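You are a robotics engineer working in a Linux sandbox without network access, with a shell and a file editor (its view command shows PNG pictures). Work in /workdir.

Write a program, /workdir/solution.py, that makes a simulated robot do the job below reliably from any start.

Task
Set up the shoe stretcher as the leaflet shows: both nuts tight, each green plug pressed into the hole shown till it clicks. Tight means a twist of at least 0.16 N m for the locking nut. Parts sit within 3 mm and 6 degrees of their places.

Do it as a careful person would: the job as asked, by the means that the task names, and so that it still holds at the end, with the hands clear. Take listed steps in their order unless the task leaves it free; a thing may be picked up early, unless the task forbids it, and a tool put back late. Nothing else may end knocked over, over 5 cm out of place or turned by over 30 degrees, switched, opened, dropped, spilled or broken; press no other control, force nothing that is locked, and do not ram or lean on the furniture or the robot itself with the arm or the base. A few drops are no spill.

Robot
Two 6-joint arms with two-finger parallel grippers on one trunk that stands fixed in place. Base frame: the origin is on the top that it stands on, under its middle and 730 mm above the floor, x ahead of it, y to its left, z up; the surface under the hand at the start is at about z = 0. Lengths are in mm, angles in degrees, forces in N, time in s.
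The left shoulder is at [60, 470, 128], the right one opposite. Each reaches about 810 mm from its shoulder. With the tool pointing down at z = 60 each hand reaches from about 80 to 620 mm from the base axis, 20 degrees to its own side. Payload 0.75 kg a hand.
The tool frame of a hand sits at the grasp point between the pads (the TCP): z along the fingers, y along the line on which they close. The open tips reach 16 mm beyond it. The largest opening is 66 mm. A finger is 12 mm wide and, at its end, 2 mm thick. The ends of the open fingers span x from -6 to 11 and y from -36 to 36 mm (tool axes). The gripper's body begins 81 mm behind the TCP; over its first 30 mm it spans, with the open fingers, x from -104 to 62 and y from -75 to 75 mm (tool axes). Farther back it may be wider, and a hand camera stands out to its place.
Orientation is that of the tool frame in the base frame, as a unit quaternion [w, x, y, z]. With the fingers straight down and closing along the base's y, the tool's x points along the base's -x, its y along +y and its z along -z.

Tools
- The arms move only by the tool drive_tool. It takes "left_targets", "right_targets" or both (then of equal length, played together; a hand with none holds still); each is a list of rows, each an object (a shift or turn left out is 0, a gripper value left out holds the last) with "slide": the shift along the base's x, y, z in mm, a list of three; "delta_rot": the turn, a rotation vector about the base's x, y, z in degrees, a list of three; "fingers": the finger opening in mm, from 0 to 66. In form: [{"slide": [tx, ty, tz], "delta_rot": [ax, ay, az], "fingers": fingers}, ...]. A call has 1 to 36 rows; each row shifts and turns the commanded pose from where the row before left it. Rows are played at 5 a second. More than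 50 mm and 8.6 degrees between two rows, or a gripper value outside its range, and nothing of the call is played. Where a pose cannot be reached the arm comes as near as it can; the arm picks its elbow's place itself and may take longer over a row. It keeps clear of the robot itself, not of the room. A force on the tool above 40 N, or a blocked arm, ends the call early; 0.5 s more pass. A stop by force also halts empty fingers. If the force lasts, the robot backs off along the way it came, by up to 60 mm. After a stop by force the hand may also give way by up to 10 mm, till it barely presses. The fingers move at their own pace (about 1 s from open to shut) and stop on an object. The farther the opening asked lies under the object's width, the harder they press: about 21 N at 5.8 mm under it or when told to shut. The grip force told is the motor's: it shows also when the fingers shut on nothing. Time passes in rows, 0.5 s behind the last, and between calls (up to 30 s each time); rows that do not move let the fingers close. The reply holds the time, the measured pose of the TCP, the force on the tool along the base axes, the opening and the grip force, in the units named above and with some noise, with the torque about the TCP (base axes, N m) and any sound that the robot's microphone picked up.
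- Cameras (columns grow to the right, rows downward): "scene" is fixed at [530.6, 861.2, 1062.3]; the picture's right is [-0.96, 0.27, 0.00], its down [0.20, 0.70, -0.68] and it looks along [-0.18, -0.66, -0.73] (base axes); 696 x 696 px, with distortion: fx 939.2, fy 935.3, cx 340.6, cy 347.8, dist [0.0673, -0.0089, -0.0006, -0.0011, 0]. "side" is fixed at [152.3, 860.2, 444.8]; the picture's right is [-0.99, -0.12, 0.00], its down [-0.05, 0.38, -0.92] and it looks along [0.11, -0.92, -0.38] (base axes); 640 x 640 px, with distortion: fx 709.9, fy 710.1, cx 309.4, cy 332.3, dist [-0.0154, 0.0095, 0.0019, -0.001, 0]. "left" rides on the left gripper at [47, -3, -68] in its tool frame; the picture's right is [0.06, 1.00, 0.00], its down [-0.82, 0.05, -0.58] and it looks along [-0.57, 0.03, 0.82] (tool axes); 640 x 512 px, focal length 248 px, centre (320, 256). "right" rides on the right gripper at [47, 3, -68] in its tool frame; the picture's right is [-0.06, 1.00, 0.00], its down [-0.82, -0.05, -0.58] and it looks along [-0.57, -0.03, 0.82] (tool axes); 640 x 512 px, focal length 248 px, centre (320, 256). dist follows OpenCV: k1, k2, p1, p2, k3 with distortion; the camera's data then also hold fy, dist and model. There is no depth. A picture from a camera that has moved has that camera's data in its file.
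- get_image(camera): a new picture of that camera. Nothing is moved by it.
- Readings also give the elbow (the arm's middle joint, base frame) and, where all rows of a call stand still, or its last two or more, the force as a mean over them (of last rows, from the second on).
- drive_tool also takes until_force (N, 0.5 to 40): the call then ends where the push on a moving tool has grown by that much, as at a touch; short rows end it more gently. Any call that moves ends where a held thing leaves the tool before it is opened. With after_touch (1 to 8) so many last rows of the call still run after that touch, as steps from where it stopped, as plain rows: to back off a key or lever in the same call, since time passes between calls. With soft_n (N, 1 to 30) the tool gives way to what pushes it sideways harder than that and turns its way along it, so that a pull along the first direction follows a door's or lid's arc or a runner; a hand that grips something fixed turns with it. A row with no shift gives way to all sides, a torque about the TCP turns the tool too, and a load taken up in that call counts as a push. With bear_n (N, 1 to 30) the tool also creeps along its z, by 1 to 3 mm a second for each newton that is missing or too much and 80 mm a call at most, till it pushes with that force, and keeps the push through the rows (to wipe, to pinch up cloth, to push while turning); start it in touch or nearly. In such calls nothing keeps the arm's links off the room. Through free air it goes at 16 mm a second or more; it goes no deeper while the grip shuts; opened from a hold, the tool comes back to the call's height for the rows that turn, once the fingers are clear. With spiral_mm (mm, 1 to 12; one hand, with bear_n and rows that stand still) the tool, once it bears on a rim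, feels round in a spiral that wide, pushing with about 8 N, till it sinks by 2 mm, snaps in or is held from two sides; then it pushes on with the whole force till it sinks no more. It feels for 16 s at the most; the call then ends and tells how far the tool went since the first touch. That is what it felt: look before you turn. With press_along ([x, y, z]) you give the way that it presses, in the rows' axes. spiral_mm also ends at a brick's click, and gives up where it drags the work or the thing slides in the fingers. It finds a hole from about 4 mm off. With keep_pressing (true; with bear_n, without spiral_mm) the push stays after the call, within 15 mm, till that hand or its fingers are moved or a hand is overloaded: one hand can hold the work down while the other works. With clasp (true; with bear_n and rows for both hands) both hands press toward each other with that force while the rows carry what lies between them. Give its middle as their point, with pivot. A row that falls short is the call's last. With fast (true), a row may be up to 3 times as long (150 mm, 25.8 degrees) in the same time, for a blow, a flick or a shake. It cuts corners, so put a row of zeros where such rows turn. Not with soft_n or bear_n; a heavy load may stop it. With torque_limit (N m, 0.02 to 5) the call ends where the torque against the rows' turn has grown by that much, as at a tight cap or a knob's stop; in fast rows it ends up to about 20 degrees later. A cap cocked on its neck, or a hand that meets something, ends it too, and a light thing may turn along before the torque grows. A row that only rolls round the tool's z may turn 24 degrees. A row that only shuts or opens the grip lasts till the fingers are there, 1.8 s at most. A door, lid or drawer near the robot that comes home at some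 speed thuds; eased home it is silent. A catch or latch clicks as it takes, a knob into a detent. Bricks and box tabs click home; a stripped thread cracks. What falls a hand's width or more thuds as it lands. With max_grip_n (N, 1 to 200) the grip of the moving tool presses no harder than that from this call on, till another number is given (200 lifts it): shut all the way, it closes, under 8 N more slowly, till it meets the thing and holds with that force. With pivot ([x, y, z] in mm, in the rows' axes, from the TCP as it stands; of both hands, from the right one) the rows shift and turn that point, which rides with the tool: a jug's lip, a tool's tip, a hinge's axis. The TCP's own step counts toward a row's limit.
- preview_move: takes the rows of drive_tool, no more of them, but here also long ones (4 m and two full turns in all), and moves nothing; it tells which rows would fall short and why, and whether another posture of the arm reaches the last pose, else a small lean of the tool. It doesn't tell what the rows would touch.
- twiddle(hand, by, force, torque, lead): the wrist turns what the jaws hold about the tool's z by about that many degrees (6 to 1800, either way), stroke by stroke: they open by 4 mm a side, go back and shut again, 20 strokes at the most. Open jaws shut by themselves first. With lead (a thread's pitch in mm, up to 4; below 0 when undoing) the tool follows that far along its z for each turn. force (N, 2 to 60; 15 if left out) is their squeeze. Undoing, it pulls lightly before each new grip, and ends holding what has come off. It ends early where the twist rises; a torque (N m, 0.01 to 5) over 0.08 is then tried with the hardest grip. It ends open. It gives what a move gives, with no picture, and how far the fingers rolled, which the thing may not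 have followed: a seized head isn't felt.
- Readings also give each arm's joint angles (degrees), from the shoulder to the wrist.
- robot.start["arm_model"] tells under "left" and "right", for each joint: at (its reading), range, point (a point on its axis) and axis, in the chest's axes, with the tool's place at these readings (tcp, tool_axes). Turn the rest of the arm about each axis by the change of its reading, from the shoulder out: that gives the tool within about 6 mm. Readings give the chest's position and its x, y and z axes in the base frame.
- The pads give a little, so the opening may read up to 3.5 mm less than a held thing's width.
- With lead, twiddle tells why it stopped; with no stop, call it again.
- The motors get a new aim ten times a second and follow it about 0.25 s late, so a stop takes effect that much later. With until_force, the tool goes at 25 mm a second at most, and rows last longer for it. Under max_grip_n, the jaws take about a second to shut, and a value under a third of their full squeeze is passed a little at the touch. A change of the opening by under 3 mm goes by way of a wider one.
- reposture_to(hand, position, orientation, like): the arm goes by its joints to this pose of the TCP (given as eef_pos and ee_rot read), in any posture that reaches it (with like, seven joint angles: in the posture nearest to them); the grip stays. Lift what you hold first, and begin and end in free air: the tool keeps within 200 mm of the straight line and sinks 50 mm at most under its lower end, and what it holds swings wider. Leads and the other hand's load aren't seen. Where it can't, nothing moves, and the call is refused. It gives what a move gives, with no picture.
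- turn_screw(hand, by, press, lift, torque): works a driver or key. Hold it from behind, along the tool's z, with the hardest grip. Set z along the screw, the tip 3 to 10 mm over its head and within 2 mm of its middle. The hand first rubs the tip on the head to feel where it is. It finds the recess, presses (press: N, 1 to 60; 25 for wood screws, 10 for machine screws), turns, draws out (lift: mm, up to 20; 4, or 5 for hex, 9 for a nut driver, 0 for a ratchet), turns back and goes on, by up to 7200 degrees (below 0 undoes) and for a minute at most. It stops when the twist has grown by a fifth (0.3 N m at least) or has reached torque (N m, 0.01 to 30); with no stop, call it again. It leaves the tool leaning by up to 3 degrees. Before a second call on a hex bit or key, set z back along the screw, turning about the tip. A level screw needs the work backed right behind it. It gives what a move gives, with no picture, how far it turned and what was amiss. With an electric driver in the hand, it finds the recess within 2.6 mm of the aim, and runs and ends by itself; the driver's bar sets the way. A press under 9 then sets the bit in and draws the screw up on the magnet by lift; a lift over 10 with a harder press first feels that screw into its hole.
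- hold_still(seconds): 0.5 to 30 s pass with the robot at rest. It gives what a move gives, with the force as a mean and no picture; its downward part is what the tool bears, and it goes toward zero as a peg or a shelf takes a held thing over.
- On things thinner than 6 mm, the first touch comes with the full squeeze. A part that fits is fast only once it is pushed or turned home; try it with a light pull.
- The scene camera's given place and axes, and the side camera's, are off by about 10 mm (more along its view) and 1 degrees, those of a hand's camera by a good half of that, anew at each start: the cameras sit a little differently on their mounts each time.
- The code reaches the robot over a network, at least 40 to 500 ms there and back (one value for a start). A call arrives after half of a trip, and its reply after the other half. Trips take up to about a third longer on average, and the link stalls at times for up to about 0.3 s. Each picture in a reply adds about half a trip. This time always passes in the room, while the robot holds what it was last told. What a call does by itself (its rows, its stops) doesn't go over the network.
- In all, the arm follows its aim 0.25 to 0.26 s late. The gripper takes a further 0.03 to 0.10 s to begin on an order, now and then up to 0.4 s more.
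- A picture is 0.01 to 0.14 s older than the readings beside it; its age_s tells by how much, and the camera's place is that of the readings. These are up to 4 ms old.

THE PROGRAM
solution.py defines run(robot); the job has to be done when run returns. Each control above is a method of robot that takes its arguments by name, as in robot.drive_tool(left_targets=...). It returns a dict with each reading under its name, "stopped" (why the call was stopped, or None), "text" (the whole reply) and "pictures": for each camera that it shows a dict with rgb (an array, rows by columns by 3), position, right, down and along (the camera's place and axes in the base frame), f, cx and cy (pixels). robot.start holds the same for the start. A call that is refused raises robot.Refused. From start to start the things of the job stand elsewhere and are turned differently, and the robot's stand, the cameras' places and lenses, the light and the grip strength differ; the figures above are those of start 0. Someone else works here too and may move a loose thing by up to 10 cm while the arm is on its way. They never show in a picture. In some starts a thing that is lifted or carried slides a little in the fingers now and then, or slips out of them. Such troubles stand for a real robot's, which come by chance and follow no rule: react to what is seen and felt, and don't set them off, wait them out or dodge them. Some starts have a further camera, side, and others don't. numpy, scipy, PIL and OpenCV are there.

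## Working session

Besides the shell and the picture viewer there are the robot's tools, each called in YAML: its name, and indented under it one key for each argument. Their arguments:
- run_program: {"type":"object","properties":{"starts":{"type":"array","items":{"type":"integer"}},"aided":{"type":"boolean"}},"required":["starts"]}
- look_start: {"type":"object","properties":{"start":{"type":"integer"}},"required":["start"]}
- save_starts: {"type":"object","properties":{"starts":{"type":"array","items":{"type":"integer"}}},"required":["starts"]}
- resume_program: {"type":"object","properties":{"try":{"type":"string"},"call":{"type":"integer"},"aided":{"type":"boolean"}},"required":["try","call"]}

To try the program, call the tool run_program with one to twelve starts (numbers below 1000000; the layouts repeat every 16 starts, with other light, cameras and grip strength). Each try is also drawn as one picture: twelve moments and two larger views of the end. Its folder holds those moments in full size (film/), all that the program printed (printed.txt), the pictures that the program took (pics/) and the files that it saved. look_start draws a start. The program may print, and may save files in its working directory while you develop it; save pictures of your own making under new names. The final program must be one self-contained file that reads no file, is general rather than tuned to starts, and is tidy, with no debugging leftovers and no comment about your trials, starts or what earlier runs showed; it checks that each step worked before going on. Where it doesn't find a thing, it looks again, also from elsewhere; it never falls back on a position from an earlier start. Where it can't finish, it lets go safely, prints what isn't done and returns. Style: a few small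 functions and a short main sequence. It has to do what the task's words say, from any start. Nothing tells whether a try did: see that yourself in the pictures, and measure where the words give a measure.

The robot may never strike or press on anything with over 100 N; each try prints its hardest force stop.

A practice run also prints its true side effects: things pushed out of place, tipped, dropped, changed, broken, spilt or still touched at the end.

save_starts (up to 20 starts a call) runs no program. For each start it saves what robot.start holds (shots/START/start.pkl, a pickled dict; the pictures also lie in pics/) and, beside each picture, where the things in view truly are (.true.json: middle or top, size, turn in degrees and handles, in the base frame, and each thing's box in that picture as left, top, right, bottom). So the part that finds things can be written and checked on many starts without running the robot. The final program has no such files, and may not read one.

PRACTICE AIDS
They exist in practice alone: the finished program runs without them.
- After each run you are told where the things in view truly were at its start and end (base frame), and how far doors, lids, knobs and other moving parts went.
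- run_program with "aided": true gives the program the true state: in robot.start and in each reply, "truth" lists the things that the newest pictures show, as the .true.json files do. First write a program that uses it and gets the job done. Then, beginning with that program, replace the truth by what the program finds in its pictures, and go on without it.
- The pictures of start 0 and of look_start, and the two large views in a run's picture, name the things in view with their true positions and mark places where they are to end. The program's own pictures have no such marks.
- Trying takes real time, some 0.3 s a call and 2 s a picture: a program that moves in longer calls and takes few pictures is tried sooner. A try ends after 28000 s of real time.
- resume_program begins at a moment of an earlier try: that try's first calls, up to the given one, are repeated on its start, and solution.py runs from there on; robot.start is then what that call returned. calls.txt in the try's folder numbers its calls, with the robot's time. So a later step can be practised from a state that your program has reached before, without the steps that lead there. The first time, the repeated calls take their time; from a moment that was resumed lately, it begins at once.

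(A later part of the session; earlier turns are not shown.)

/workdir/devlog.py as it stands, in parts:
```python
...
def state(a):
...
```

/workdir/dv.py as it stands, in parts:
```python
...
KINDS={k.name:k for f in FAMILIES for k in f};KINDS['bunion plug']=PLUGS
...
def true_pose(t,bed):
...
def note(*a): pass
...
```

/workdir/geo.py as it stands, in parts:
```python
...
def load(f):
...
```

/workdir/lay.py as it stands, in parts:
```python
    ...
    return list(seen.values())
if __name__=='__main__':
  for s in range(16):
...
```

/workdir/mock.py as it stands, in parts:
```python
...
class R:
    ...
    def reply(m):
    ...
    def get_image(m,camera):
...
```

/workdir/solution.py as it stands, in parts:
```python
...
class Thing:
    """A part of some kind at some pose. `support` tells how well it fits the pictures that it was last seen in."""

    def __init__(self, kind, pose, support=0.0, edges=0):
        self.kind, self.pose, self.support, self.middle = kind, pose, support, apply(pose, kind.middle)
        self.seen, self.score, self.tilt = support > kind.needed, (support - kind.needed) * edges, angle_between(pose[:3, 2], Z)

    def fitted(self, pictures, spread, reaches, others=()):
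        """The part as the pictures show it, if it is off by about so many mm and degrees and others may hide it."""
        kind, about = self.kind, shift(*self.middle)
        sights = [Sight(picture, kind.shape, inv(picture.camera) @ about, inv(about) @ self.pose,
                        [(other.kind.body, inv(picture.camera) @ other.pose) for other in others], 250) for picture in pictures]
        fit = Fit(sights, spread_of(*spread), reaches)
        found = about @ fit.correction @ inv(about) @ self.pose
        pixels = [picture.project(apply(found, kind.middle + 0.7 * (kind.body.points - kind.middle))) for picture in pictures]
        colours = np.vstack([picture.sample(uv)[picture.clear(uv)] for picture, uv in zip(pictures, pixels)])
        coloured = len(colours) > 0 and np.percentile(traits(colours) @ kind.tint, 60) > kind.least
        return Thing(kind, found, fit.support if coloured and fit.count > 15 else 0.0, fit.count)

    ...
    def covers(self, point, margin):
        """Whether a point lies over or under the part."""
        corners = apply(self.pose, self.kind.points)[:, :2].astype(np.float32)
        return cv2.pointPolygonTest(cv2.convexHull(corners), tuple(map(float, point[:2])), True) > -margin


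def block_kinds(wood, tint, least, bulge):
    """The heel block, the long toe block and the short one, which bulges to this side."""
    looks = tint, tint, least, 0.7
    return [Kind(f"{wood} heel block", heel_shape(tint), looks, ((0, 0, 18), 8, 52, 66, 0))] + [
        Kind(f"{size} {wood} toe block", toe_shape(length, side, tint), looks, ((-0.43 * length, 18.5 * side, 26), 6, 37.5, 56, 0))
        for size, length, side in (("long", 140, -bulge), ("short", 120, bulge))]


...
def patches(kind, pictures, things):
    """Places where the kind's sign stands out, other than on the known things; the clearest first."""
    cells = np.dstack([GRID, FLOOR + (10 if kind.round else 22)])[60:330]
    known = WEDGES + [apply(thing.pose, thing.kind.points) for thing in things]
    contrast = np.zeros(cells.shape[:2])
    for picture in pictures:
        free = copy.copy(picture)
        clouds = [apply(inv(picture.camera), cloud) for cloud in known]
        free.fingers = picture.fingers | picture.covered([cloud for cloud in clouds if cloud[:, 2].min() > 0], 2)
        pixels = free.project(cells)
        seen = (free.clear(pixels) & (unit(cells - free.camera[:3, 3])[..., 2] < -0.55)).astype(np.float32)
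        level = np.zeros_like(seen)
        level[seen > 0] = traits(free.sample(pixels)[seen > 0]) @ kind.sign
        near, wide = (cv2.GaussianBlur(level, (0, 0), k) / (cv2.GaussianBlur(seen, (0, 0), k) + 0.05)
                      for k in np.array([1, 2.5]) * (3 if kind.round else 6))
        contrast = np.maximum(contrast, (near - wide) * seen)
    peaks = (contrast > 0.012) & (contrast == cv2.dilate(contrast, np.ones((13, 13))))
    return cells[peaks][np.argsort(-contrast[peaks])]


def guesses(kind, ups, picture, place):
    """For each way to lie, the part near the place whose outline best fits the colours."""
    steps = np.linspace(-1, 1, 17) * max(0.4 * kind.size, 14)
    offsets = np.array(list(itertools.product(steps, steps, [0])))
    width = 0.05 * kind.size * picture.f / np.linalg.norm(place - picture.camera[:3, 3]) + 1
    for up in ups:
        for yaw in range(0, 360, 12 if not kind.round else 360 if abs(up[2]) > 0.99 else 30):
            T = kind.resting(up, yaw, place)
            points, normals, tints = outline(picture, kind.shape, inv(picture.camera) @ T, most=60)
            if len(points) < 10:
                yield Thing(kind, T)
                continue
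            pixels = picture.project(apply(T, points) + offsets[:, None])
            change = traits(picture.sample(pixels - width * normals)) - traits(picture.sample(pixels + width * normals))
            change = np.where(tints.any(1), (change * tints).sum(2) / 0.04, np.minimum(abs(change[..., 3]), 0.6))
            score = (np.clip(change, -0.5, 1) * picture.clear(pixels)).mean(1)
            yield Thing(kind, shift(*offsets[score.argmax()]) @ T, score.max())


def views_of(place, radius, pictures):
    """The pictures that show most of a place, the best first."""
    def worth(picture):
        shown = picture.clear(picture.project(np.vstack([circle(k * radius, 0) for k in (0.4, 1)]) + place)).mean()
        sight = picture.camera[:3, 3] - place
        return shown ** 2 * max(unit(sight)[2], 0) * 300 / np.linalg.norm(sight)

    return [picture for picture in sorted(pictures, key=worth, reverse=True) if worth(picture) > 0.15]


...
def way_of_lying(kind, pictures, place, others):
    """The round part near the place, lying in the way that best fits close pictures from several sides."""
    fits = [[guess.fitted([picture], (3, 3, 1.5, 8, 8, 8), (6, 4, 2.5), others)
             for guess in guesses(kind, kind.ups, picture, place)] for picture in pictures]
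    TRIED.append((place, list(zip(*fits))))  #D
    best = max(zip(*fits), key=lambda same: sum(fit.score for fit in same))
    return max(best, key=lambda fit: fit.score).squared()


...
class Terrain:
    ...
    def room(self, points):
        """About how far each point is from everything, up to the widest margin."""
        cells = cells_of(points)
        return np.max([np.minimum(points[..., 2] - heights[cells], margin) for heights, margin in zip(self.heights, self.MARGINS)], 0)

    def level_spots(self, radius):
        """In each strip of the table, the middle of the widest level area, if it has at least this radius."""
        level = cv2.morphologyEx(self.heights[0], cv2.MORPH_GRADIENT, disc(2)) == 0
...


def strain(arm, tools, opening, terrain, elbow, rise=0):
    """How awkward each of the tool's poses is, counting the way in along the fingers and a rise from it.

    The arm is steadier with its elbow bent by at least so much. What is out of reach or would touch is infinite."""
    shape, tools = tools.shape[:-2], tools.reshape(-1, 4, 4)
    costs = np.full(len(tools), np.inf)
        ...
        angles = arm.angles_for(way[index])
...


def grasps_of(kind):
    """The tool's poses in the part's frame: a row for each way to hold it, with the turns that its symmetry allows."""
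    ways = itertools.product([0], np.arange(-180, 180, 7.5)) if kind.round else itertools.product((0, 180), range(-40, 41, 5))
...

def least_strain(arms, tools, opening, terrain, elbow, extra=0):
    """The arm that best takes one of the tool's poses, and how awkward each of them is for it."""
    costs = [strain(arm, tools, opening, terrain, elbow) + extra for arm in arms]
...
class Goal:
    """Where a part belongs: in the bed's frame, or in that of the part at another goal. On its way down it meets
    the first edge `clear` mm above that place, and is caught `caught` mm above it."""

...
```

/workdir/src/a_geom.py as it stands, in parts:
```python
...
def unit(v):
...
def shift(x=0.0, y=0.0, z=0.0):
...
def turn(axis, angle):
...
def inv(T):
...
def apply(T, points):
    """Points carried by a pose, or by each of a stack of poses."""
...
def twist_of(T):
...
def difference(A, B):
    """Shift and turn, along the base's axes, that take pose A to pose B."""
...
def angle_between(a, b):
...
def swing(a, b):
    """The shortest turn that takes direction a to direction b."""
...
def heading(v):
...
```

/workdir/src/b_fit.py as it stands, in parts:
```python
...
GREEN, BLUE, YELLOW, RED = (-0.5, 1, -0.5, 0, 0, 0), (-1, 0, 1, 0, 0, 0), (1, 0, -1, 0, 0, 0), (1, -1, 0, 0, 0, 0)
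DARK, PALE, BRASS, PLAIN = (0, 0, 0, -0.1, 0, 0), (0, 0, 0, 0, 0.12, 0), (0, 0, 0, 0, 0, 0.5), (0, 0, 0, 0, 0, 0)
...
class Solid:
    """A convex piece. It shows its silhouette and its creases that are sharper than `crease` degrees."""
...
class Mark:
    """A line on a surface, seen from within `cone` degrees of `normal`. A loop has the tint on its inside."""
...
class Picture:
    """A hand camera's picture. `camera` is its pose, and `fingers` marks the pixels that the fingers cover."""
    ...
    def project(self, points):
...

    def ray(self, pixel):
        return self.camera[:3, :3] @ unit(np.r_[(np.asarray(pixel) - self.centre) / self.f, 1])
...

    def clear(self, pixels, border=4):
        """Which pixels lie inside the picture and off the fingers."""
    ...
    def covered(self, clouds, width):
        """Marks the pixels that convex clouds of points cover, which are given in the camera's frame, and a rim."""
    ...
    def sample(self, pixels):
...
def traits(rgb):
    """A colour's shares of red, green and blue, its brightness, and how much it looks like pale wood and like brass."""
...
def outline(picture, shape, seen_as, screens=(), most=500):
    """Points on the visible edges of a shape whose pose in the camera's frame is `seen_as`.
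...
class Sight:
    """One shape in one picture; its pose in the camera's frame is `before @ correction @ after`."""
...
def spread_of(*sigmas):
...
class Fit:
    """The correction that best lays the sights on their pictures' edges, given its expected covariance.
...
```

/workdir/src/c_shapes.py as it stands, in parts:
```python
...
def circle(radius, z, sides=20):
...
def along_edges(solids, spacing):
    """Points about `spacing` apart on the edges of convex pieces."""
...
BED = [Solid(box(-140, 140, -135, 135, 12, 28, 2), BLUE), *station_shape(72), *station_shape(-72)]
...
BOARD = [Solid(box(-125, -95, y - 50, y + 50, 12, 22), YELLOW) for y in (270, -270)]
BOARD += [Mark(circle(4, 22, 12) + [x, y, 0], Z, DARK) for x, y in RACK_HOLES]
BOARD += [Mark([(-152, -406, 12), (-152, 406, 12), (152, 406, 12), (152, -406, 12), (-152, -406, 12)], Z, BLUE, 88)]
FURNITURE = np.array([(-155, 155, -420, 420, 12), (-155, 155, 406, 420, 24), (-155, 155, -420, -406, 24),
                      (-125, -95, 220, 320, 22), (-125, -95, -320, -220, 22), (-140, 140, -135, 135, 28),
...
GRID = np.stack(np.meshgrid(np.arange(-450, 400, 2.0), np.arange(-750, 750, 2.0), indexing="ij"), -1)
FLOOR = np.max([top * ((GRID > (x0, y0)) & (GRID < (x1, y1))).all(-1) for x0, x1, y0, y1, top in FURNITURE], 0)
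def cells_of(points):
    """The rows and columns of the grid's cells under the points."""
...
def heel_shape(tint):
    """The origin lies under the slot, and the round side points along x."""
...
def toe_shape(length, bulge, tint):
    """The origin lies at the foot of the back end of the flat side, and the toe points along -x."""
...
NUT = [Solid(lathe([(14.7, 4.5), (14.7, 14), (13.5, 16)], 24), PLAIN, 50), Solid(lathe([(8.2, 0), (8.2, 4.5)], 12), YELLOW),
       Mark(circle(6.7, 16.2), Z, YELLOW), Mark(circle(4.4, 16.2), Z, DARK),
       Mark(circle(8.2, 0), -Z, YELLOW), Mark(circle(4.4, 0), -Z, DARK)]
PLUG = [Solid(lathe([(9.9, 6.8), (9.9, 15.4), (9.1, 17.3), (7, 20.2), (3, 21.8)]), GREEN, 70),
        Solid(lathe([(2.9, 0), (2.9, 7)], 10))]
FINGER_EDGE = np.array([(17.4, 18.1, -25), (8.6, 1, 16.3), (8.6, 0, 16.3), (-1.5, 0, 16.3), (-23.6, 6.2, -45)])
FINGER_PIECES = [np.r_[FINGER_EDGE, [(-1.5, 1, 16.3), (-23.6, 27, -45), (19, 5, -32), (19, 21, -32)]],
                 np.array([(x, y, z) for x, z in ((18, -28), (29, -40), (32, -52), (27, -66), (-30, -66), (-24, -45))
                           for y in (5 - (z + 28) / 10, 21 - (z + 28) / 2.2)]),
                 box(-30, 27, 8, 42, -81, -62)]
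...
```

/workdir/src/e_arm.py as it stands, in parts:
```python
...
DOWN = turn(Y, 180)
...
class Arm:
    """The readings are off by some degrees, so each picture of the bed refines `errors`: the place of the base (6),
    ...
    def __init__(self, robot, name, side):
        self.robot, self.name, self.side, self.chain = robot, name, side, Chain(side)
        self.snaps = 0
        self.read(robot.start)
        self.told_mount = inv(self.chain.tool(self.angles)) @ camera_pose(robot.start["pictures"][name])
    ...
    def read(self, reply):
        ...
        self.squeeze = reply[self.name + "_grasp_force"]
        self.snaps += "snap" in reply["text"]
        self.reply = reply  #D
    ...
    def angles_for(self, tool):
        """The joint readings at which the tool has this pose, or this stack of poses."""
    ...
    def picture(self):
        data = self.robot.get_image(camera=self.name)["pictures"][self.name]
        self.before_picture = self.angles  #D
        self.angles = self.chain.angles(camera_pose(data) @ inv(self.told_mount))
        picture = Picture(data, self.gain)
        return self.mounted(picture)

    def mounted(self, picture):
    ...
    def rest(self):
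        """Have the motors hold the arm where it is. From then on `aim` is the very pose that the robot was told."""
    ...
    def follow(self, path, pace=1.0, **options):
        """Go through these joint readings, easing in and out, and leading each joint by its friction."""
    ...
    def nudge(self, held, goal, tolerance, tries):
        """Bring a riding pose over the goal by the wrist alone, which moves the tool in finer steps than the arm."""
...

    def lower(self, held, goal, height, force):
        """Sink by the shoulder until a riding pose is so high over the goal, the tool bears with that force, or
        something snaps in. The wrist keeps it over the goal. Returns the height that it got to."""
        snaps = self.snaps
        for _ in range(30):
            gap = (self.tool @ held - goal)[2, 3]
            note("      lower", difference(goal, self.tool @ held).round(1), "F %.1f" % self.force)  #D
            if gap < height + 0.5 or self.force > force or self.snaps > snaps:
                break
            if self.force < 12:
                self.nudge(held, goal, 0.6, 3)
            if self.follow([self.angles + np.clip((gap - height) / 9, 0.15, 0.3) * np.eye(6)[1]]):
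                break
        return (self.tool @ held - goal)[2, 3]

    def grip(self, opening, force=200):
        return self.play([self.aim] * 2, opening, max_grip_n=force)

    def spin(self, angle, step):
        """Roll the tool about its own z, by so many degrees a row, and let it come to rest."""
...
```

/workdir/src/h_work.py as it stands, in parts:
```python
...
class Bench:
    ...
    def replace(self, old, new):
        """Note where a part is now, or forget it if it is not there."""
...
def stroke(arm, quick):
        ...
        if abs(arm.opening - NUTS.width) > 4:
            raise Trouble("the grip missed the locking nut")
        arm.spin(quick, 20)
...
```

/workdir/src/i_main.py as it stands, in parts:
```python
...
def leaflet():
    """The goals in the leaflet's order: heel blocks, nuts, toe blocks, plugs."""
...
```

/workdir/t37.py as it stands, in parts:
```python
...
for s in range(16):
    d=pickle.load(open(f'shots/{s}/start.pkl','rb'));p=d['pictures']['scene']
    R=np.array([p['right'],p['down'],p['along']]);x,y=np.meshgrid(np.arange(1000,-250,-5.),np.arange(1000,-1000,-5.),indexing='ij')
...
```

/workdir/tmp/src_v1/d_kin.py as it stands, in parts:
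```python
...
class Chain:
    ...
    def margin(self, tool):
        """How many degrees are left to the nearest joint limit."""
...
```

```bash
cd /workdir && cp -r src src_bak5 && python3 - <<'EOF'
import re
def sub(f,a,b,n=1):
    s=open(f).read()
    assert s.count(a)>=1,(f,a)
    assert n==0 or s.count(a)==n,(f,a,s.count(a))
    open(f,'w').write(s.replace(a,b))
# ---- shapes
f='src/c_shapes.py'
sub(f,'''BOARD += [Mark([(-152, -406, 12), (-152, 406, 12), (152, 406, 12), (152, -406, 12), (-152, -406, 12)], Z, BLUE, 88)]
''','''BOARD += [Mark([(x, -406, 12), (x, 406, 12)], Z, BLUE, 88, (0, 0, 12)) for x in (152, -152)]
BOARD += [Mark([(-152, y, z), (152, y, z)], facing * y * Y, BLUE, 89, (0, 0, z)) for y in (406, -406) for z, facing in ((12, -1), (24, 1))]
''')
# ---- fit: drop unused
f='src/b_fit.py'
s=open(f).read();a=s.index('    def ray(self, pixel)');b=s.index('    def clear(self');open(f,'w').write(s[:a]+s[b:])
# ---- arm
f='src/e_arm.py'
sub(f,'        self.snaps = 0\n','        self.clicked, self.wanted, self.mishaps = False, np.eye(4), []\n')
sub(f,'''        self.snaps += "snap" in reply["text"]''','''        self.clicked |= "snap" in reply["text"]''')
sub(f,'''        data = self.robot.get_image(camera=self.name)["pictures"][self.name]
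''','''        reply = self.robot.get_image(camera=self.name)
        data = reply["pictures"][self.name]
        self.clicked |= "snap" in reply["text"]
''')
sub(f,'''        picture = Picture(data, self.gain)
        return self.mounted(picture)''','''        return self.mounted(Picture(data, self.gain))''')
s=open(f).read();a=s.index('    def lower(self');b=s.index('    def grip(self')
open(f,'w').write(s[:a]+'''    def lower(self, held, goal, height, force):
        """Sink by the shoulder until a riding pose is so high over the goal, or the tool bears with that force.
        The wrist keeps it over the goal. Returns the height that it got to."""
        for _ in range(30):
            gap = (self.tool @ held - goal)[2, 3]
            note("      lower", difference(goal, self.tool @ held).round(1), "F %.1f" % self.force)  #D
            if gap < height + 0.5 or self.force > force:
                break
            if self.force < 12:
                self.nudge(held, goal, 0.6, 3)
            if self.follow([self.angles + np.clip((gap - height) / 9, 0.15, 0.3) * np.eye(6)[1]]):
                break
        gap = (self.tool @ held - goal)[2, 3]
        note("      lowered %.1f" % gap, state(self))  #D
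        if self.force > 10:
            self.rest()
        return gap

'''+s[b:])
EOF
cat > src/f_find.py <<'EOF'


# ---------------------------------------------------------------- finding the parts

class Grip:
    """A way to pinch a part: at a point where it is so wide `across`, with the fingers opened so far around it and
    their tips passing the point by `overlap`. `cost` tells how much less handy it is than the best way."""

    def __init__(self, point, width, opening, overlap, cost=0, across=Y):
        self.point, self.width, self.opening, self.overlap, self.cost, self.across = point, width, opening, overlap, cost, across


class Kind:
    """A kind of part. `looks` are the colour that gives it away, its body's tint, how much of that it shows at least,
    and the least support at which it counts as seen. `lean` is the tool's lean that shows it best when it is held."""

    def __init__(self, name, shape, looks, grips, count=1, lean=0):
        self.name, self.shape, self.body, self.count, self.round = name, shape, shape[0], count, count > 1
        self.sign, self.tint, self.least, self.needed = looks
        self.grips, self.lean = grips, lean
        self.skin = along_edges([piece for piece in shape if piece.planes is not None], 4)
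        self.points = np.vstack([piece.points for piece in shape])
        self.middle = (self.body.points.min(0) + self.body.points.max(0)) / 2
        self.size = np.ptp(self.body.points, axis=0).max()
        on_end = X if self.middle[0] > -10 else -X
        self.ups = [turn(Y, angle)[:3, 2] for angle in (0, 90, 180, 45, 135)] if self.round else [Z, on_end, Y, -Y, -Z]

    def resting(self, up, yaw, place):
        """The pose in which it lies on a place."""
        T = turn(Z, yaw) @ swing(up, Z) @ shift(*-self.middle)
        return shift(*place) @ shift(z=-apply(T, self.points)[:, 2].min()) @ T


class Thing:
    """A part of some kind at some pose. `support` tells how well it fits the pictures that it was last seen in."""

    def __init__(self, kind, pose, support=0.0, edges=0):
        self.kind, self.pose, self.support, self.middle = kind, pose, support, apply(pose, kind.middle)
        self.seen, self.score, self.tilt = support > kind.needed, (support - kind.needed) * edges, angle_between(pose[:3, 2], Z)

    def fitted(self, pictures, spread, reaches, others=()):
        """The part as the pictures show it, if it is off by about so many mm and degrees and others may hide it."""
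        kind, about = self.kind, shift(*self.middle)
        sights = [Sight(picture, kind.shape, inv(picture.camera) @ about, inv(about) @ self.pose,
                        [(other.kind.body, inv(picture.camera) @ other.pose) for other in others], 250) for picture in pictures]
        fit = Fit(sights, spread_of(*spread), reaches)
        found = about @ fit.correction @ inv(about) @ self.pose
        pixels = [picture.project(apply(found, kind.middle + 0.7 * (kind.body.points - kind.middle))) for picture in pictures]
        colours = np.vstack([picture.sample(uv)[picture.clear(uv)] for picture, uv in zip(pictures, pixels)])
        coloured = len(colours) > 0 and np.percentile(traits(colours) @ kind.tint, 60) > kind.least
        return Thing(kind, found, fit.support if coloured and fit.count > 15 else 0.0, fit.count)

    def squared(self):
        """The same round part with its y axis level, and upright, on its side or upside down if it nearly is."""
        tilt = 90 * round(self.tilt / 90) if abs(self.tilt - 90 * round(self.tilt / 90)) < 7 else self.tilt
        yaw = heading(self.pose[:3, 2]) if tilt % 180 else 0
        return Thing(self.kind, shift(*self.middle) @ turn(Z, yaw) @ turn(Y, tilt) @ shift(*-self.kind.middle), self.support)

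    def covers(self, point, margin):
        """Whether a point lies over or under the part."""
        corners = apply(self.pose, self.kind.points)[:, :2].astype(np.float32)
        return cv2.pointPolygonTest(cv2.convexHull(corners), tuple(map(float, point[:2])), True) > -margin


def heel_kind(wood, tint, least):
    grips = [Grip((0, 0, 18), 52, 66, 8), Grip((0, 0, 28), 51, 59, 6, 2), Grip((-18, 0, 20), 40, 56, 8, across=Z)]
    return Kind(f"{wood} heel block", heel_shape(tint), (tint, tint, least, 0.7), grips)


def toe_kind(wood, tint, least, length, bulge):
    x = -0.43 * length
    grips = [Grip((x, 18.5 * bulge, 26), 37.5, 56, 6), Grip((x, 18.2 * bulge, 31), 37, 45, 5, 2),
             Grip((-63, 18.5 * bulge, 19.5), 39, 58, 6, across=Z)]
    name = f"{'long' if length > 130 else 'short'} {wood} toe block"
    return Kind(name, toe_shape(length, bulge, tint), (tint, tint, least, 0.7), grips)


PALE_BLOCKS, DARK_BLOCKS = ([heel_kind(*wood), toe_kind(*wood, 140, -side), toe_kind(*wood, 120, side)]
                            for wood, side in ((("pale", PALE, 0.05), 1), (("dark", RED, 0.14), -1)))
NUTS = Kind("locking nut", NUT, (BRASS, DARK, -0.015, 0.5), [Grip((0, 0, 10), 29, 44, 5), Grip((0, 0, 10), 29, 37, 4, 2)], 2)
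PLUGS = Kind("plug", PLUG, (GREEN, GREEN, 0.12, 0.72), [Grip((0, 0, 12.5), 20, 35, 3.5), Grip((0, 0, 12.5), 20, 27, 3, 2)], 4, -15)
FAMILIES = [DARK_BLOCKS, PALE_BLOCKS, [PLUGS], [NUTS]]
WEDGES = [piece.points for piece in BED if piece.tint == YELLOW and piece.points[:, 2].max() > 45]


def heights_with(things):
    """The heights of the furniture and of these parts, over the grid."""
    heights = FLOOR
    for thing in things:
        points, layers = apply(thing.pose, thing.kind.skin), np.zeros_like(FLOOR)
        for level in np.linspace(points[:, 2].min(), points[:, 2].max() - 2, 12):
            cells = np.transpose(cells_of(points[points[:, 2] >= level])[::-1]).astype(np.int32)
            cv2.fillConvexPoly(layers, cv2.convexHull(cells), level + 2)
        heights = np.maximum(heights, layers)
    return heights


def patches(kind, pictures, things, heights):
    """Places where the kind's sign stands out, other than on the known things; the clearest first."""
    places = np.dstack([GRID, heights])[60:330]
    cells = places + (10 if kind.round else 22) * Z
    known = WEDGES + [apply(thing.pose, thing.kind.points) for thing in things]
    contrast = np.zeros(cells.shape[:2])
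    for picture in pictures:
        free = copy.copy(picture)
        clouds = [apply(inv(picture.camera), cloud) for cloud in known]
        free.fingers = picture.fingers | picture.covered([cloud for cloud in clouds if cloud[:, 2].min() > 0], 2)
        pixels = free.project(cells)
        seen = (free.clear(pixels) & (unit(cells - free.camera[:3, 3])[..., 2] < -0.55)).astype(np.float32)
        level = np.zeros_like(seen)
        level[seen > 0] = traits(free.sample(pixels)[seen > 0]) @ kind.sign
        near, wide = (cv2.GaussianBlur(level, (0, 0), k) / (cv2.GaussianBlur(seen, (0, 0), k) + 0.05)
                      for k in np.array([1, 2.5]) * (3 if kind.round else 6))
        contrast = np.maximum(contrast, (near - wide) * seen)
    peaks = (contrast > 0.012) & (contrast == cv2.dilate(contrast, np.ones((13, 13))))
    return places[peaks][np.argsort(-contrast[peaks])]


def guesses(kind, ups, picture, place):
    """For each way to lie, the part near the place whose outline best fits the colours."""
    steps = np.linspace(-1, 1, 17) * max(0.4 * kind.size, 14)
    offsets = np.array(list(itertools.product(steps, steps, [0])))
    width = 0.05 * kind.size * picture.f / np.linalg.norm(place - picture.camera[:3, 3]) + 1
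    for up in ups:
        for yaw in range(0, 360, 12 if not kind.round else 360 if abs(up[2]) > 0.99 else 30):
            T = kind.resting(up, yaw, place)
            points, normals, tints = outline(picture, kind.shape, inv(picture.camera) @ T, most=60)
            if len(points) < 10:
                yield Thing(kind, T)
                continue
            pixels = picture.project(apply(T, points) + offsets[:, None])
            change = traits(picture.sample(pixels - width * normals)) - traits(picture.sample(pixels + width * normals))
            change = np.where(tints.any(1), (change * tints).sum(2) / 0.04, np.minimum(abs(change[..., 3]), 0.6))
            score = (np.clip(change, -0.5, 1) * picture.clear(pixels)).mean(1)
            yield Thing(kind, shift(*offsets[score.argmax()]) @ T, score.max())


def views_of(place, radius, pictures):
    """The pictures that show most of a place, the best first."""
    def worth(picture):
        shown = picture.clear(picture.project(np.vstack([circle(k * radius, 15) for k in (0.4, 1)]) + place)).mean()
        sight = picture.camera[:3, 3] - place
        return shown ** 2 * max(unit(sight)[2], 0) * 300 / np.linalg.norm(sight)

    return [picture for picture in sorted(pictures, key=worth, reverse=True) if worth(picture) > 0.15]


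def best_fit(kinds, pictures, place, thorough):
    """The part at the place that best fits the pictures, of any of the kinds; if thorough, also a toppled block."""
    fits = []
    for kind in kinds:
        for ups in [kind.ups] if kind.round else [[up] for up in kind.ups[:5 if thorough else 1]]:
            fits += [guess.fitted(pictures, (8, 8, 6, 10, 10, 10), (6, 4, 2.5) if kind.round else (10, 6, 4, 2.5))
                     for guess in sorted(guesses(kind, ups, pictures[0], place), key=lambda guess: -guess.support)[:3]]
    TRIED.append((place, fits))  #D
    return max((fit for fit in fits if fit.covers(place, 5)), key=lambda fit: fit.support, default=Thing(kinds[0], np.eye(4)))


def way_of_lying(kind, pictures, place, others):
    """The round part near the place, lying in the way that best fits close pictures from several sides."""
    fits = [[guess.fitted([picture], (3, 3, 1.5, 8, 8, 8), (6, 4, 2.5), others)
             for guess in guesses(kind, kind.ups, picture, place)] for picture in pictures]
    TRIED.append((place, list(zip(*fits))))  #D
    best = max(zip(*fits), key=lambda same: sum(fit.score for fit in same))
    return max(best, key=lambda fit: fit.score).squared()


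def missing(kinds, things):
    return [kind for kind in kinds if sum(thing.kind is kind for thing in things) < kind.count]


def search(kinds, pictures, things, thorough=False, under=()):
    """Add to the things those of the kinds that are still missing and show in the pictures, also on the parts `under`."""
    def vacant(point, margin):
        return not any(thing.covers(point, margin) for thing in things if thing not in under)

    doubtful = []
    for place in patches(kinds[0], pictures, [thing for thing in things if thing not in under], heights_with(under))[:25]:
        views = views_of(place, 0.6 * max(kind.size for kind in kinds), pictures)[:2]
        if missing(kinds, things) and views and vacant(place, 5):
            best = best_fit(missing(kinds, things), views, place, thorough)
            if best.seen and vacant(best.middle, 0):
                (things if best.support > 0.82 else doubtful).append(best)
    for thing in sorted(doubtful, key=lambda thing: -thing.support):
        if missing([thing.kind], things) and vacant(thing.middle, 0):
            things.append(thing)
TRIED = []  #D
EOF
cat > src/g_plan.py <<'EOF'


# ---------------------------------------------------------------- choosing arms, grasps and places to regrasp

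REGRASP = 7


def plate(x0, x1, half, z):
    return [(x, y, z) for x in np.linspace(x0, x1, 4) for y in np.linspace(-half, half, int(half / 8) + 2)]


FINGER = np.vstack([FINGER_EDGE, along_edges([Solid(FINGER_PIECES[0])], 6), *FINGER_PIECES[1:]])
HAND_BODY = np.vstack([plate(-30, 30, 75, -81), plate(-91, -54, 22, -85), plate(-111, -105, 22, -105), plate(30, 62, 10, -62),
                       circle(45, -170, 10), circle(45, -240, 10)])


def hand_points(opening):
    return np.vstack([(FINGER + [0, opening / 2, 0]) * [1, side, 1] for side in (1, -1)] + [HAND_BODY])


def disc(radius):
    return cv2.getStructuringElement(cv2.MORPH_ELLIPSE, (radius + 1, radius + 1))


class Terrain:
    """The heights of the furniture, the parts, the leaflet, the robot's own trunk and feet, and the walls."""
    MARGINS = (0, 2, 4, 8, 14)

    def __init__(self, things, base):
        x, y = np.moveaxis(GRID, -1, 0)
        heights = np.maximum(heights_with(things), np.minimum(1.4 * (x - 168), 280) * (x > 188) * (abs(y - 30) < 290))
        x, y = np.moveaxis((GRID - base[:2, 3]) @ base[:2, :2], -1, 0)
        heights[np.hypot(x - 60, abs(y) - 470) < 95] = 200
        heights[(np.hypot(x, y) < 50) | (x > 735) | (abs(y) > 680)] = 900
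        self.heights = [cv2.dilate(heights.astype(np.float32), disc(margin)) for margin in self.MARGINS]

    def room(self, points):
        """About how far each point is from everything, up to the widest margin."""
        cells = cells_of(points)
        return np.max([np.minimum(points[..., 2] - heights[cells], margin) for heights, margin in zip(self.heights, self.MARGINS)], 0)

    def level_spots(self, radius):
        """In each strip of the table, the middle of the widest level area, if it has at least this radius."""
        level = cv2.morphologyEx(self.heights[0], cv2.MORPH_GRADIENT, disc(2)) == 0
        free = 2 * cv2.distanceTransform(level.astype(np.uint8), cv2.DIST_L2, 3)
        free = np.minimum(free, radius + 25) * (abs(GRID[..., 0] + 55) < 185) * (self.heights[0] < 20) - abs(GRID[..., 0]) / 100
        strips = [free * (abs(GRID[..., 1] - y) < 35) for y in range(-350, 351, 70)]
        return [np.dstack([GRID, FLOOR]).reshape(-1, 3)[strip.argmax()] for strip in strips if strip.max() > radius]


def strain(arm, tools, opening, terrain, elbow, rise=0):
    """How awkward each of the tool's poses is, counting the way in along the fingers and a rise from it.

    The arm is steadier with its elbow bent by at least so much, and poses near those of its mishaps count as worse.
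    What is out of reach or would touch is infinite."""
    shape, tools = tools.shape[:-2], tools.reshape(-1, 4, 4)
    costs = np.full(len(tools), np.inf)
    index = np.flatnonzero((tools[:, 2, 2] < -0.55) & (abs(tools[:, 2, 1]) < 0.4))
    for way in (shift(z=rise) @ tools, tools @ shift(z=-40), tools) if len(index) else ():
        angles = arm.angles_for(way[index])
        inside = (angles > [-150, -95, 28, -120, 22, -163]) & (angles < [150, 64, 165, 120, 120, 163])
        index, angles = index[inside.all(1)], angles[inside.all(1)]
        if not len(index):
            break
    if len(index):
        points = hand_points(opening)
        room = terrain.room(apply(tools[index], points)) + np.interp(points[:, 2], [-80, -30, 10], [-3, 1, 3])
        lean, list_ = np.degrees(np.arccos(np.minimum(-tools[index, 2, 2], 1))), np.degrees(tools[index, 2, 1])
        shortfalls = [(elbow - angles[:, 2]) / 14, (40 - angles[:, 4]) / 12, lean / 28, abs(list_) / 8, abs(angles[:, 5]) / 300]
        costs[index] = (np.maximum(shortfalls, 0) ** 2).sum(0) + (np.maximum(10 - room, 0) ** 2).sum(1) / 150
        costs[index[room.min(1) < 3.5]] = np.inf
    for mishap in arm.mishaps:
        costs += 3 * np.exp(-(((tools - mishap) / (1, 1, 1, 70)) ** 2).sum((1, 2)))
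    return costs.reshape(shape)


def least_strain(arms, tools, opening, terrain, elbow, extra=0):
    """The arm that best takes one of the tool's poses, and how awkward each of them is for it."""
    costs = [strain(arm, tools, opening, terrain, elbow) + extra for arm in arms]
    return min(zip(arms, costs), key=lambda choice: choice[1].min())


def grasps_of(kind, grip):
    """The tool's poses in the part's frame: a row for each way to hold it, with the turns that its symmetry allows."""
    ways = itertools.product([0] if kind.round else [0, 180], np.arange(-180, 180, 7.5 if kind.round else 5))
    holds = np.array([turn(Y, lean) @ turn(Z, yaw) @ DOWN @ shift(-3.5, 0, grip.overlap - 16.3) for yaw, lean in ways])
    turns = np.array([turn(Z, angle) for angle in (range(0, 360, 15) if kind.round else [0])])
    grasps = shift(*grip.point) @ swing(Y, grip.across) @ turns @ holds[:, None]
    return grasps[[apply(inv(row[0]), kind.points)[:, 2].min() > -52 for row in grasps]]


class Goal:
    """Where a part belongs: in the bed's frame, or in that of the part at another goal. On its way down it meets
    the first edge `clear` mm above that place, and is caught `caught` mm above it."""

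    def __init__(self, kind, local, clear=2, caught=0, anchor=None):
        self.kind, self.local, self.clear, self.caught, self.anchor = kind, local, clear, caught, anchor
        self.thing, self.turned, self.done = None, 0, False

    @property
    def pose(self):
        return self.anchor.thing.pose @ self.local if self.anchor else self.local

    def holds(self, thing):
        off = twist_of(inv(self.pose) @ thing.pose)
        if self.kind.round:
            return np.linalg.norm(off[:2]) < 3 and -10 < off[2] < 9 and angle_between(thing.pose[:3, 2], self.pose[:3, 2]) < 15
        return np.linalg.norm(off[:2]) < 2.7 and abs(off[2]) < 2.7 and np.linalg.norm(off[3:]) < 4


def rests(kind, terrain, ups):
    """Poses in which a part can be set down on the table, with one of these axes up."""
    ways = [(up, yaw) for up in ups for yaw in range(0, 360, 30 if not kind.round else 360 if abs(up[2]) > 0.99 else 45)]
    return [kind.resting(*way, spot) for spot in terrain.level_spots(kind.size / 2 + 12) for way in ways]


def plan(arms, thing, goal, others):
    """The next move that brings a part nearer to its goal: the arm, the grip, the grasp, and where to put the part.
    It is set down on the way where it must change hands or be turned over."""
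    kind, terrain = thing.kind, Terrain(others, arms[0].base)
    grasps = [grasps_of(kind, grip) for grip in kind.grips]
    grips, ways = [grip for grip, rows in zip(kind.grips, grasps) for _ in rows], np.concatenate(grasps)

    def costs_at(T, elbow, rise=0):
        return np.array([np.concatenate([strain(arm, T @ rows, grip.width + 7 if rise else grip.opening, terrain, elbow, rise)
                                         + grip.cost / 2 for grip, rows in zip(kind.grips, grasps)]) for arm in arms])

    lean = np.degrees(np.arctan2(ways[:, 0, 2, 0], -ways[:, 0, 2, 2]))
    unhandy = np.where(abs(lean) < (31 if kind.round else 41), ((lean - kind.lean) / 20) ** 2, np.inf) if goal.caught else 0 * lean
    here = costs_at(thing.pose, 45)
    places, costs = [goal.pose], [costs_at(shift(z=6) @ goal.pose, 62, goal.clear) + unhandy[:, None]]
    if (here.min(2) + costs[0].min(2)).min() > REGRASP and np.isfinite(here.min()):
        places += rests(kind, terrain, kind.ups[:3 if kind.round else 2 if angle_between(thing.pose[2, :3], goal.pose[2, :3]) > 30 else 1])
        costs += [costs_at(T, 50) for T in places[1:]]
    each = np.min(costs, 3)
    onward = np.r_[0, np.full(len(places) - 1, np.inf)]
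    for _ in range(3):
        holding = (each + onward[:, None, None]).min(0)
        onward[1:] = (each[1:] + holding).min((1, 2)) + REGRASP
    totals = here.min(2) + each + onward[:, None, None]
    if np.isfinite(totals.min()):
        place, arm, way = np.unravel_index(totals.argmin(), totals.shape)
        grasp = ways[way, here[arm, way].argmin()]
        PLANNED[:] = [totals.min(), here[arm, way].min(), each[place, arm, way], lean[way], kind.grips.index(grips[way])]  #D
        target = copy.copy(goal) if place == 0 else Goal(kind, places[place])
        target.local = target.local @ ways[way, costs[place][arm, way].argmin()] @ inv(grasp)
        return arms[arm], grips[way], grasp, target
PLANNED = []  #D
EOF
cat > t42.py <<'EOF'
# Monte Carlo: things displaced by up to 100 mm -> can they be gripped?
from dv import *
from lay import things as layout
def truth_bed(truth):
    t=[t for t in truth if 'bed' in t['name']]
    return shift(t[0]['centre'][0],t[0]['centre'][1],0)@turn(Z,t[0]['yaw']+90)
class R_:
    Refused=KeyError
    def reposture_to(s,**k): raise KeyError
def world(s):
    R=R_();R.start=pickle.load(open(f'shots/{s}/start.pkl','rb'));L=layout(s);bed=truth_bed(L)
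    arms=[Arm(R,'left',1),Arm(R,'right',-1)]
    for a in arms: a.base=inv(bed)
    things=[]
    for t in L:
        if t['name'] in KINDS:
            k=KINDS[t['name']];T=true_pose(t,bed)
            if t['tilt']==139: t['tilt']=168;T[0,3]=179
            if k.round and t['tilt']>5: T=k.resting(turn(Y,t['tilt'])[:3,2],np.random.RandomState(s).uniform(0,360),np.r_[T[:2,3],FLOOR[cells_of(T[:3,3])]])
            things.append(Thing(k,T))
    return arms,things
if __name__=='__main__':
  rng=np.random.default_rng(int(sys.argv[1]));stat={};GAP=float(sys.argv[2])
  for s in range(16):
    arms,things=world(s);goals=leaflet();t0=time.process_time();out=''
    for g in goals:
        th=max([t for t in things if t.kind is g.kind and all(t is not h.thing for h in goals)],key=lambda t:g.pose[1,3]*t.middle[1]);things.remove(th)
        ter=Terrain(things,arms[0].base);m=plan(arms,th,g,things);out+=' %s%.0f%s'%(m[0].name[0],PLANNED[0],"'"*PLANNED[4]) if m else ' NONE'
        for n in range(3):
            for _ in range(200):
                d=rng.uniform(20,100);a=rng.uniform(0,6.28);T=shift(d*np.cos(a),d*np.sin(a))@th.pose
                P=apply(T,th.kind.skin);h=cv2.dilate(ter.heights[0],disc(int(GAP)))[cells_of(P)];h0=ter.heights[0][cells_of(P)]
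                if np.ptp(h0)<1 and h.max()<=h0.max()<20: break
            else: continue
            T=shift(z=h0.max()-P[:,2].min())@T;m=plan(arms,Thing(th.kind,T),g,things)
            key=th.kind.name.split()[-2] if 'block' in th.kind.name else th.kind.name
            stat.setdefault(key,[]).append(-1 if not m else PLANNED[4])
            if not m: out+=' [%s %s]'%(key,Thing(th.kind,T).middle.round())
        g.thing=Thing(g.kind,g.pose);things.append(g.thing)
    print(s,'%.0fs'%(time.process_time()-t0),out,flush=True)
  print({k:(len(v),np.bincount(np.array(v)+1)) for k,v in stat.items()})
EOF
(python3 t42.py 0 4 > /tmp/mc0.txt 2>&1 &) ; timeout 570 python3 t42.py 1 8 > /tmp/mc1.txt 2>&1; cat /tmp/mc0.txt; tail -n 1 /tmp/mc1.txt; grep -o "\[[a-z ]* \[[^]]*\]\]" /tmp/mc1.txt | tr '\n' ' '
```

```text
0 29s  l3 r0 [heel [  89. -317.   32.]] r25' l3 l0 [toe [ 69. 218.  38.]] l1 r0 r1 r1 r1 l1 l1
1 44s  l3 r0 r0 l2 l0 l1 r0 r1 r14 r1 l1 l37
2 10s  l1 r0 r1 l1 l0 l1 r0 [toe [ -10. -222.   38.]] r1 r1 r1 l1 l1
3 27s  l3 r0 r0 l2 l0 l1 r0 r1 r14 r1 l1 l1
4 20s  l8 r0 r0 r2 l3 [toe [ 35. 219.  38.]] l1 r0 r1 r1 r1 l1 r1
5 37s  l3 [heel [ 68. 449.  20.]] r0 r14 l2 l0 l1 r0 r1 r27 r1 l2 l1
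6 10s  l1 r1 r1 l1 l0 l1 r0 r1 r1 r3 l1 l1
7 11s  l3 r0 r1 l5 l0 l1 r0 [toe [  19. -224.   38.]] r1 r1 r1 l1 r1
8 9s  l3 r0 r0 l2 l0 l1 r0 r1 r1 r1 l1 r1
9 24s  l1 r0 r1 l1 l0 l1 r0 r1 r21 r1 l1 l1
10 11s  l3 r0 r0 l2 l0 [toe [ 33. 219.  38.]] l1 r0 r1 r1 r1 l1 r1
11 24s  l3 r0 [heel [  36. -318.   32.]] r0 l2 l0 l1 [toe [-280.   25.   26.]] r0 [toe [  53. -223.   38.]] r1 r1 r8 l1 r1
12 23s  l3 r0 r0 l27 l0 l1 r0 r1 r1 r1 l1 l1
13 26s  l8 r0 r1 l5 l3 l1 r0 r1 r2 r1 l1 r1
14 24s  l3 r0 r0 l2 r0 l1 r0 r1 r27 r1 l1 r1
15 23s  l1 r0 r1 l1 l0 [toe [ 68. 222.  38.]] l1 r0 r2 r1 r2 l27 l1
{'heel': (96, array([ 3, 68, 25])), 'locking nut': (96, array([ 0, 94,  2])), 'toe': (192, array([  8, 176,   8])), 'plug': (192, array([  0, 188,   4]))}
{'heel': (96, array([ 0, 76, 20])), 'locking nut': (96, array([ 0, 95,  1])), 'toe': (192, array([  4, 178,  10])), 'plug': (192, array([  0, 189,   3]))}
[toe [ 58. 219.  38.]] [toe [-264.   70.   26.]] [toe [ 64. 218.  38.]] [toe [   9. -218.   38.]] 
```

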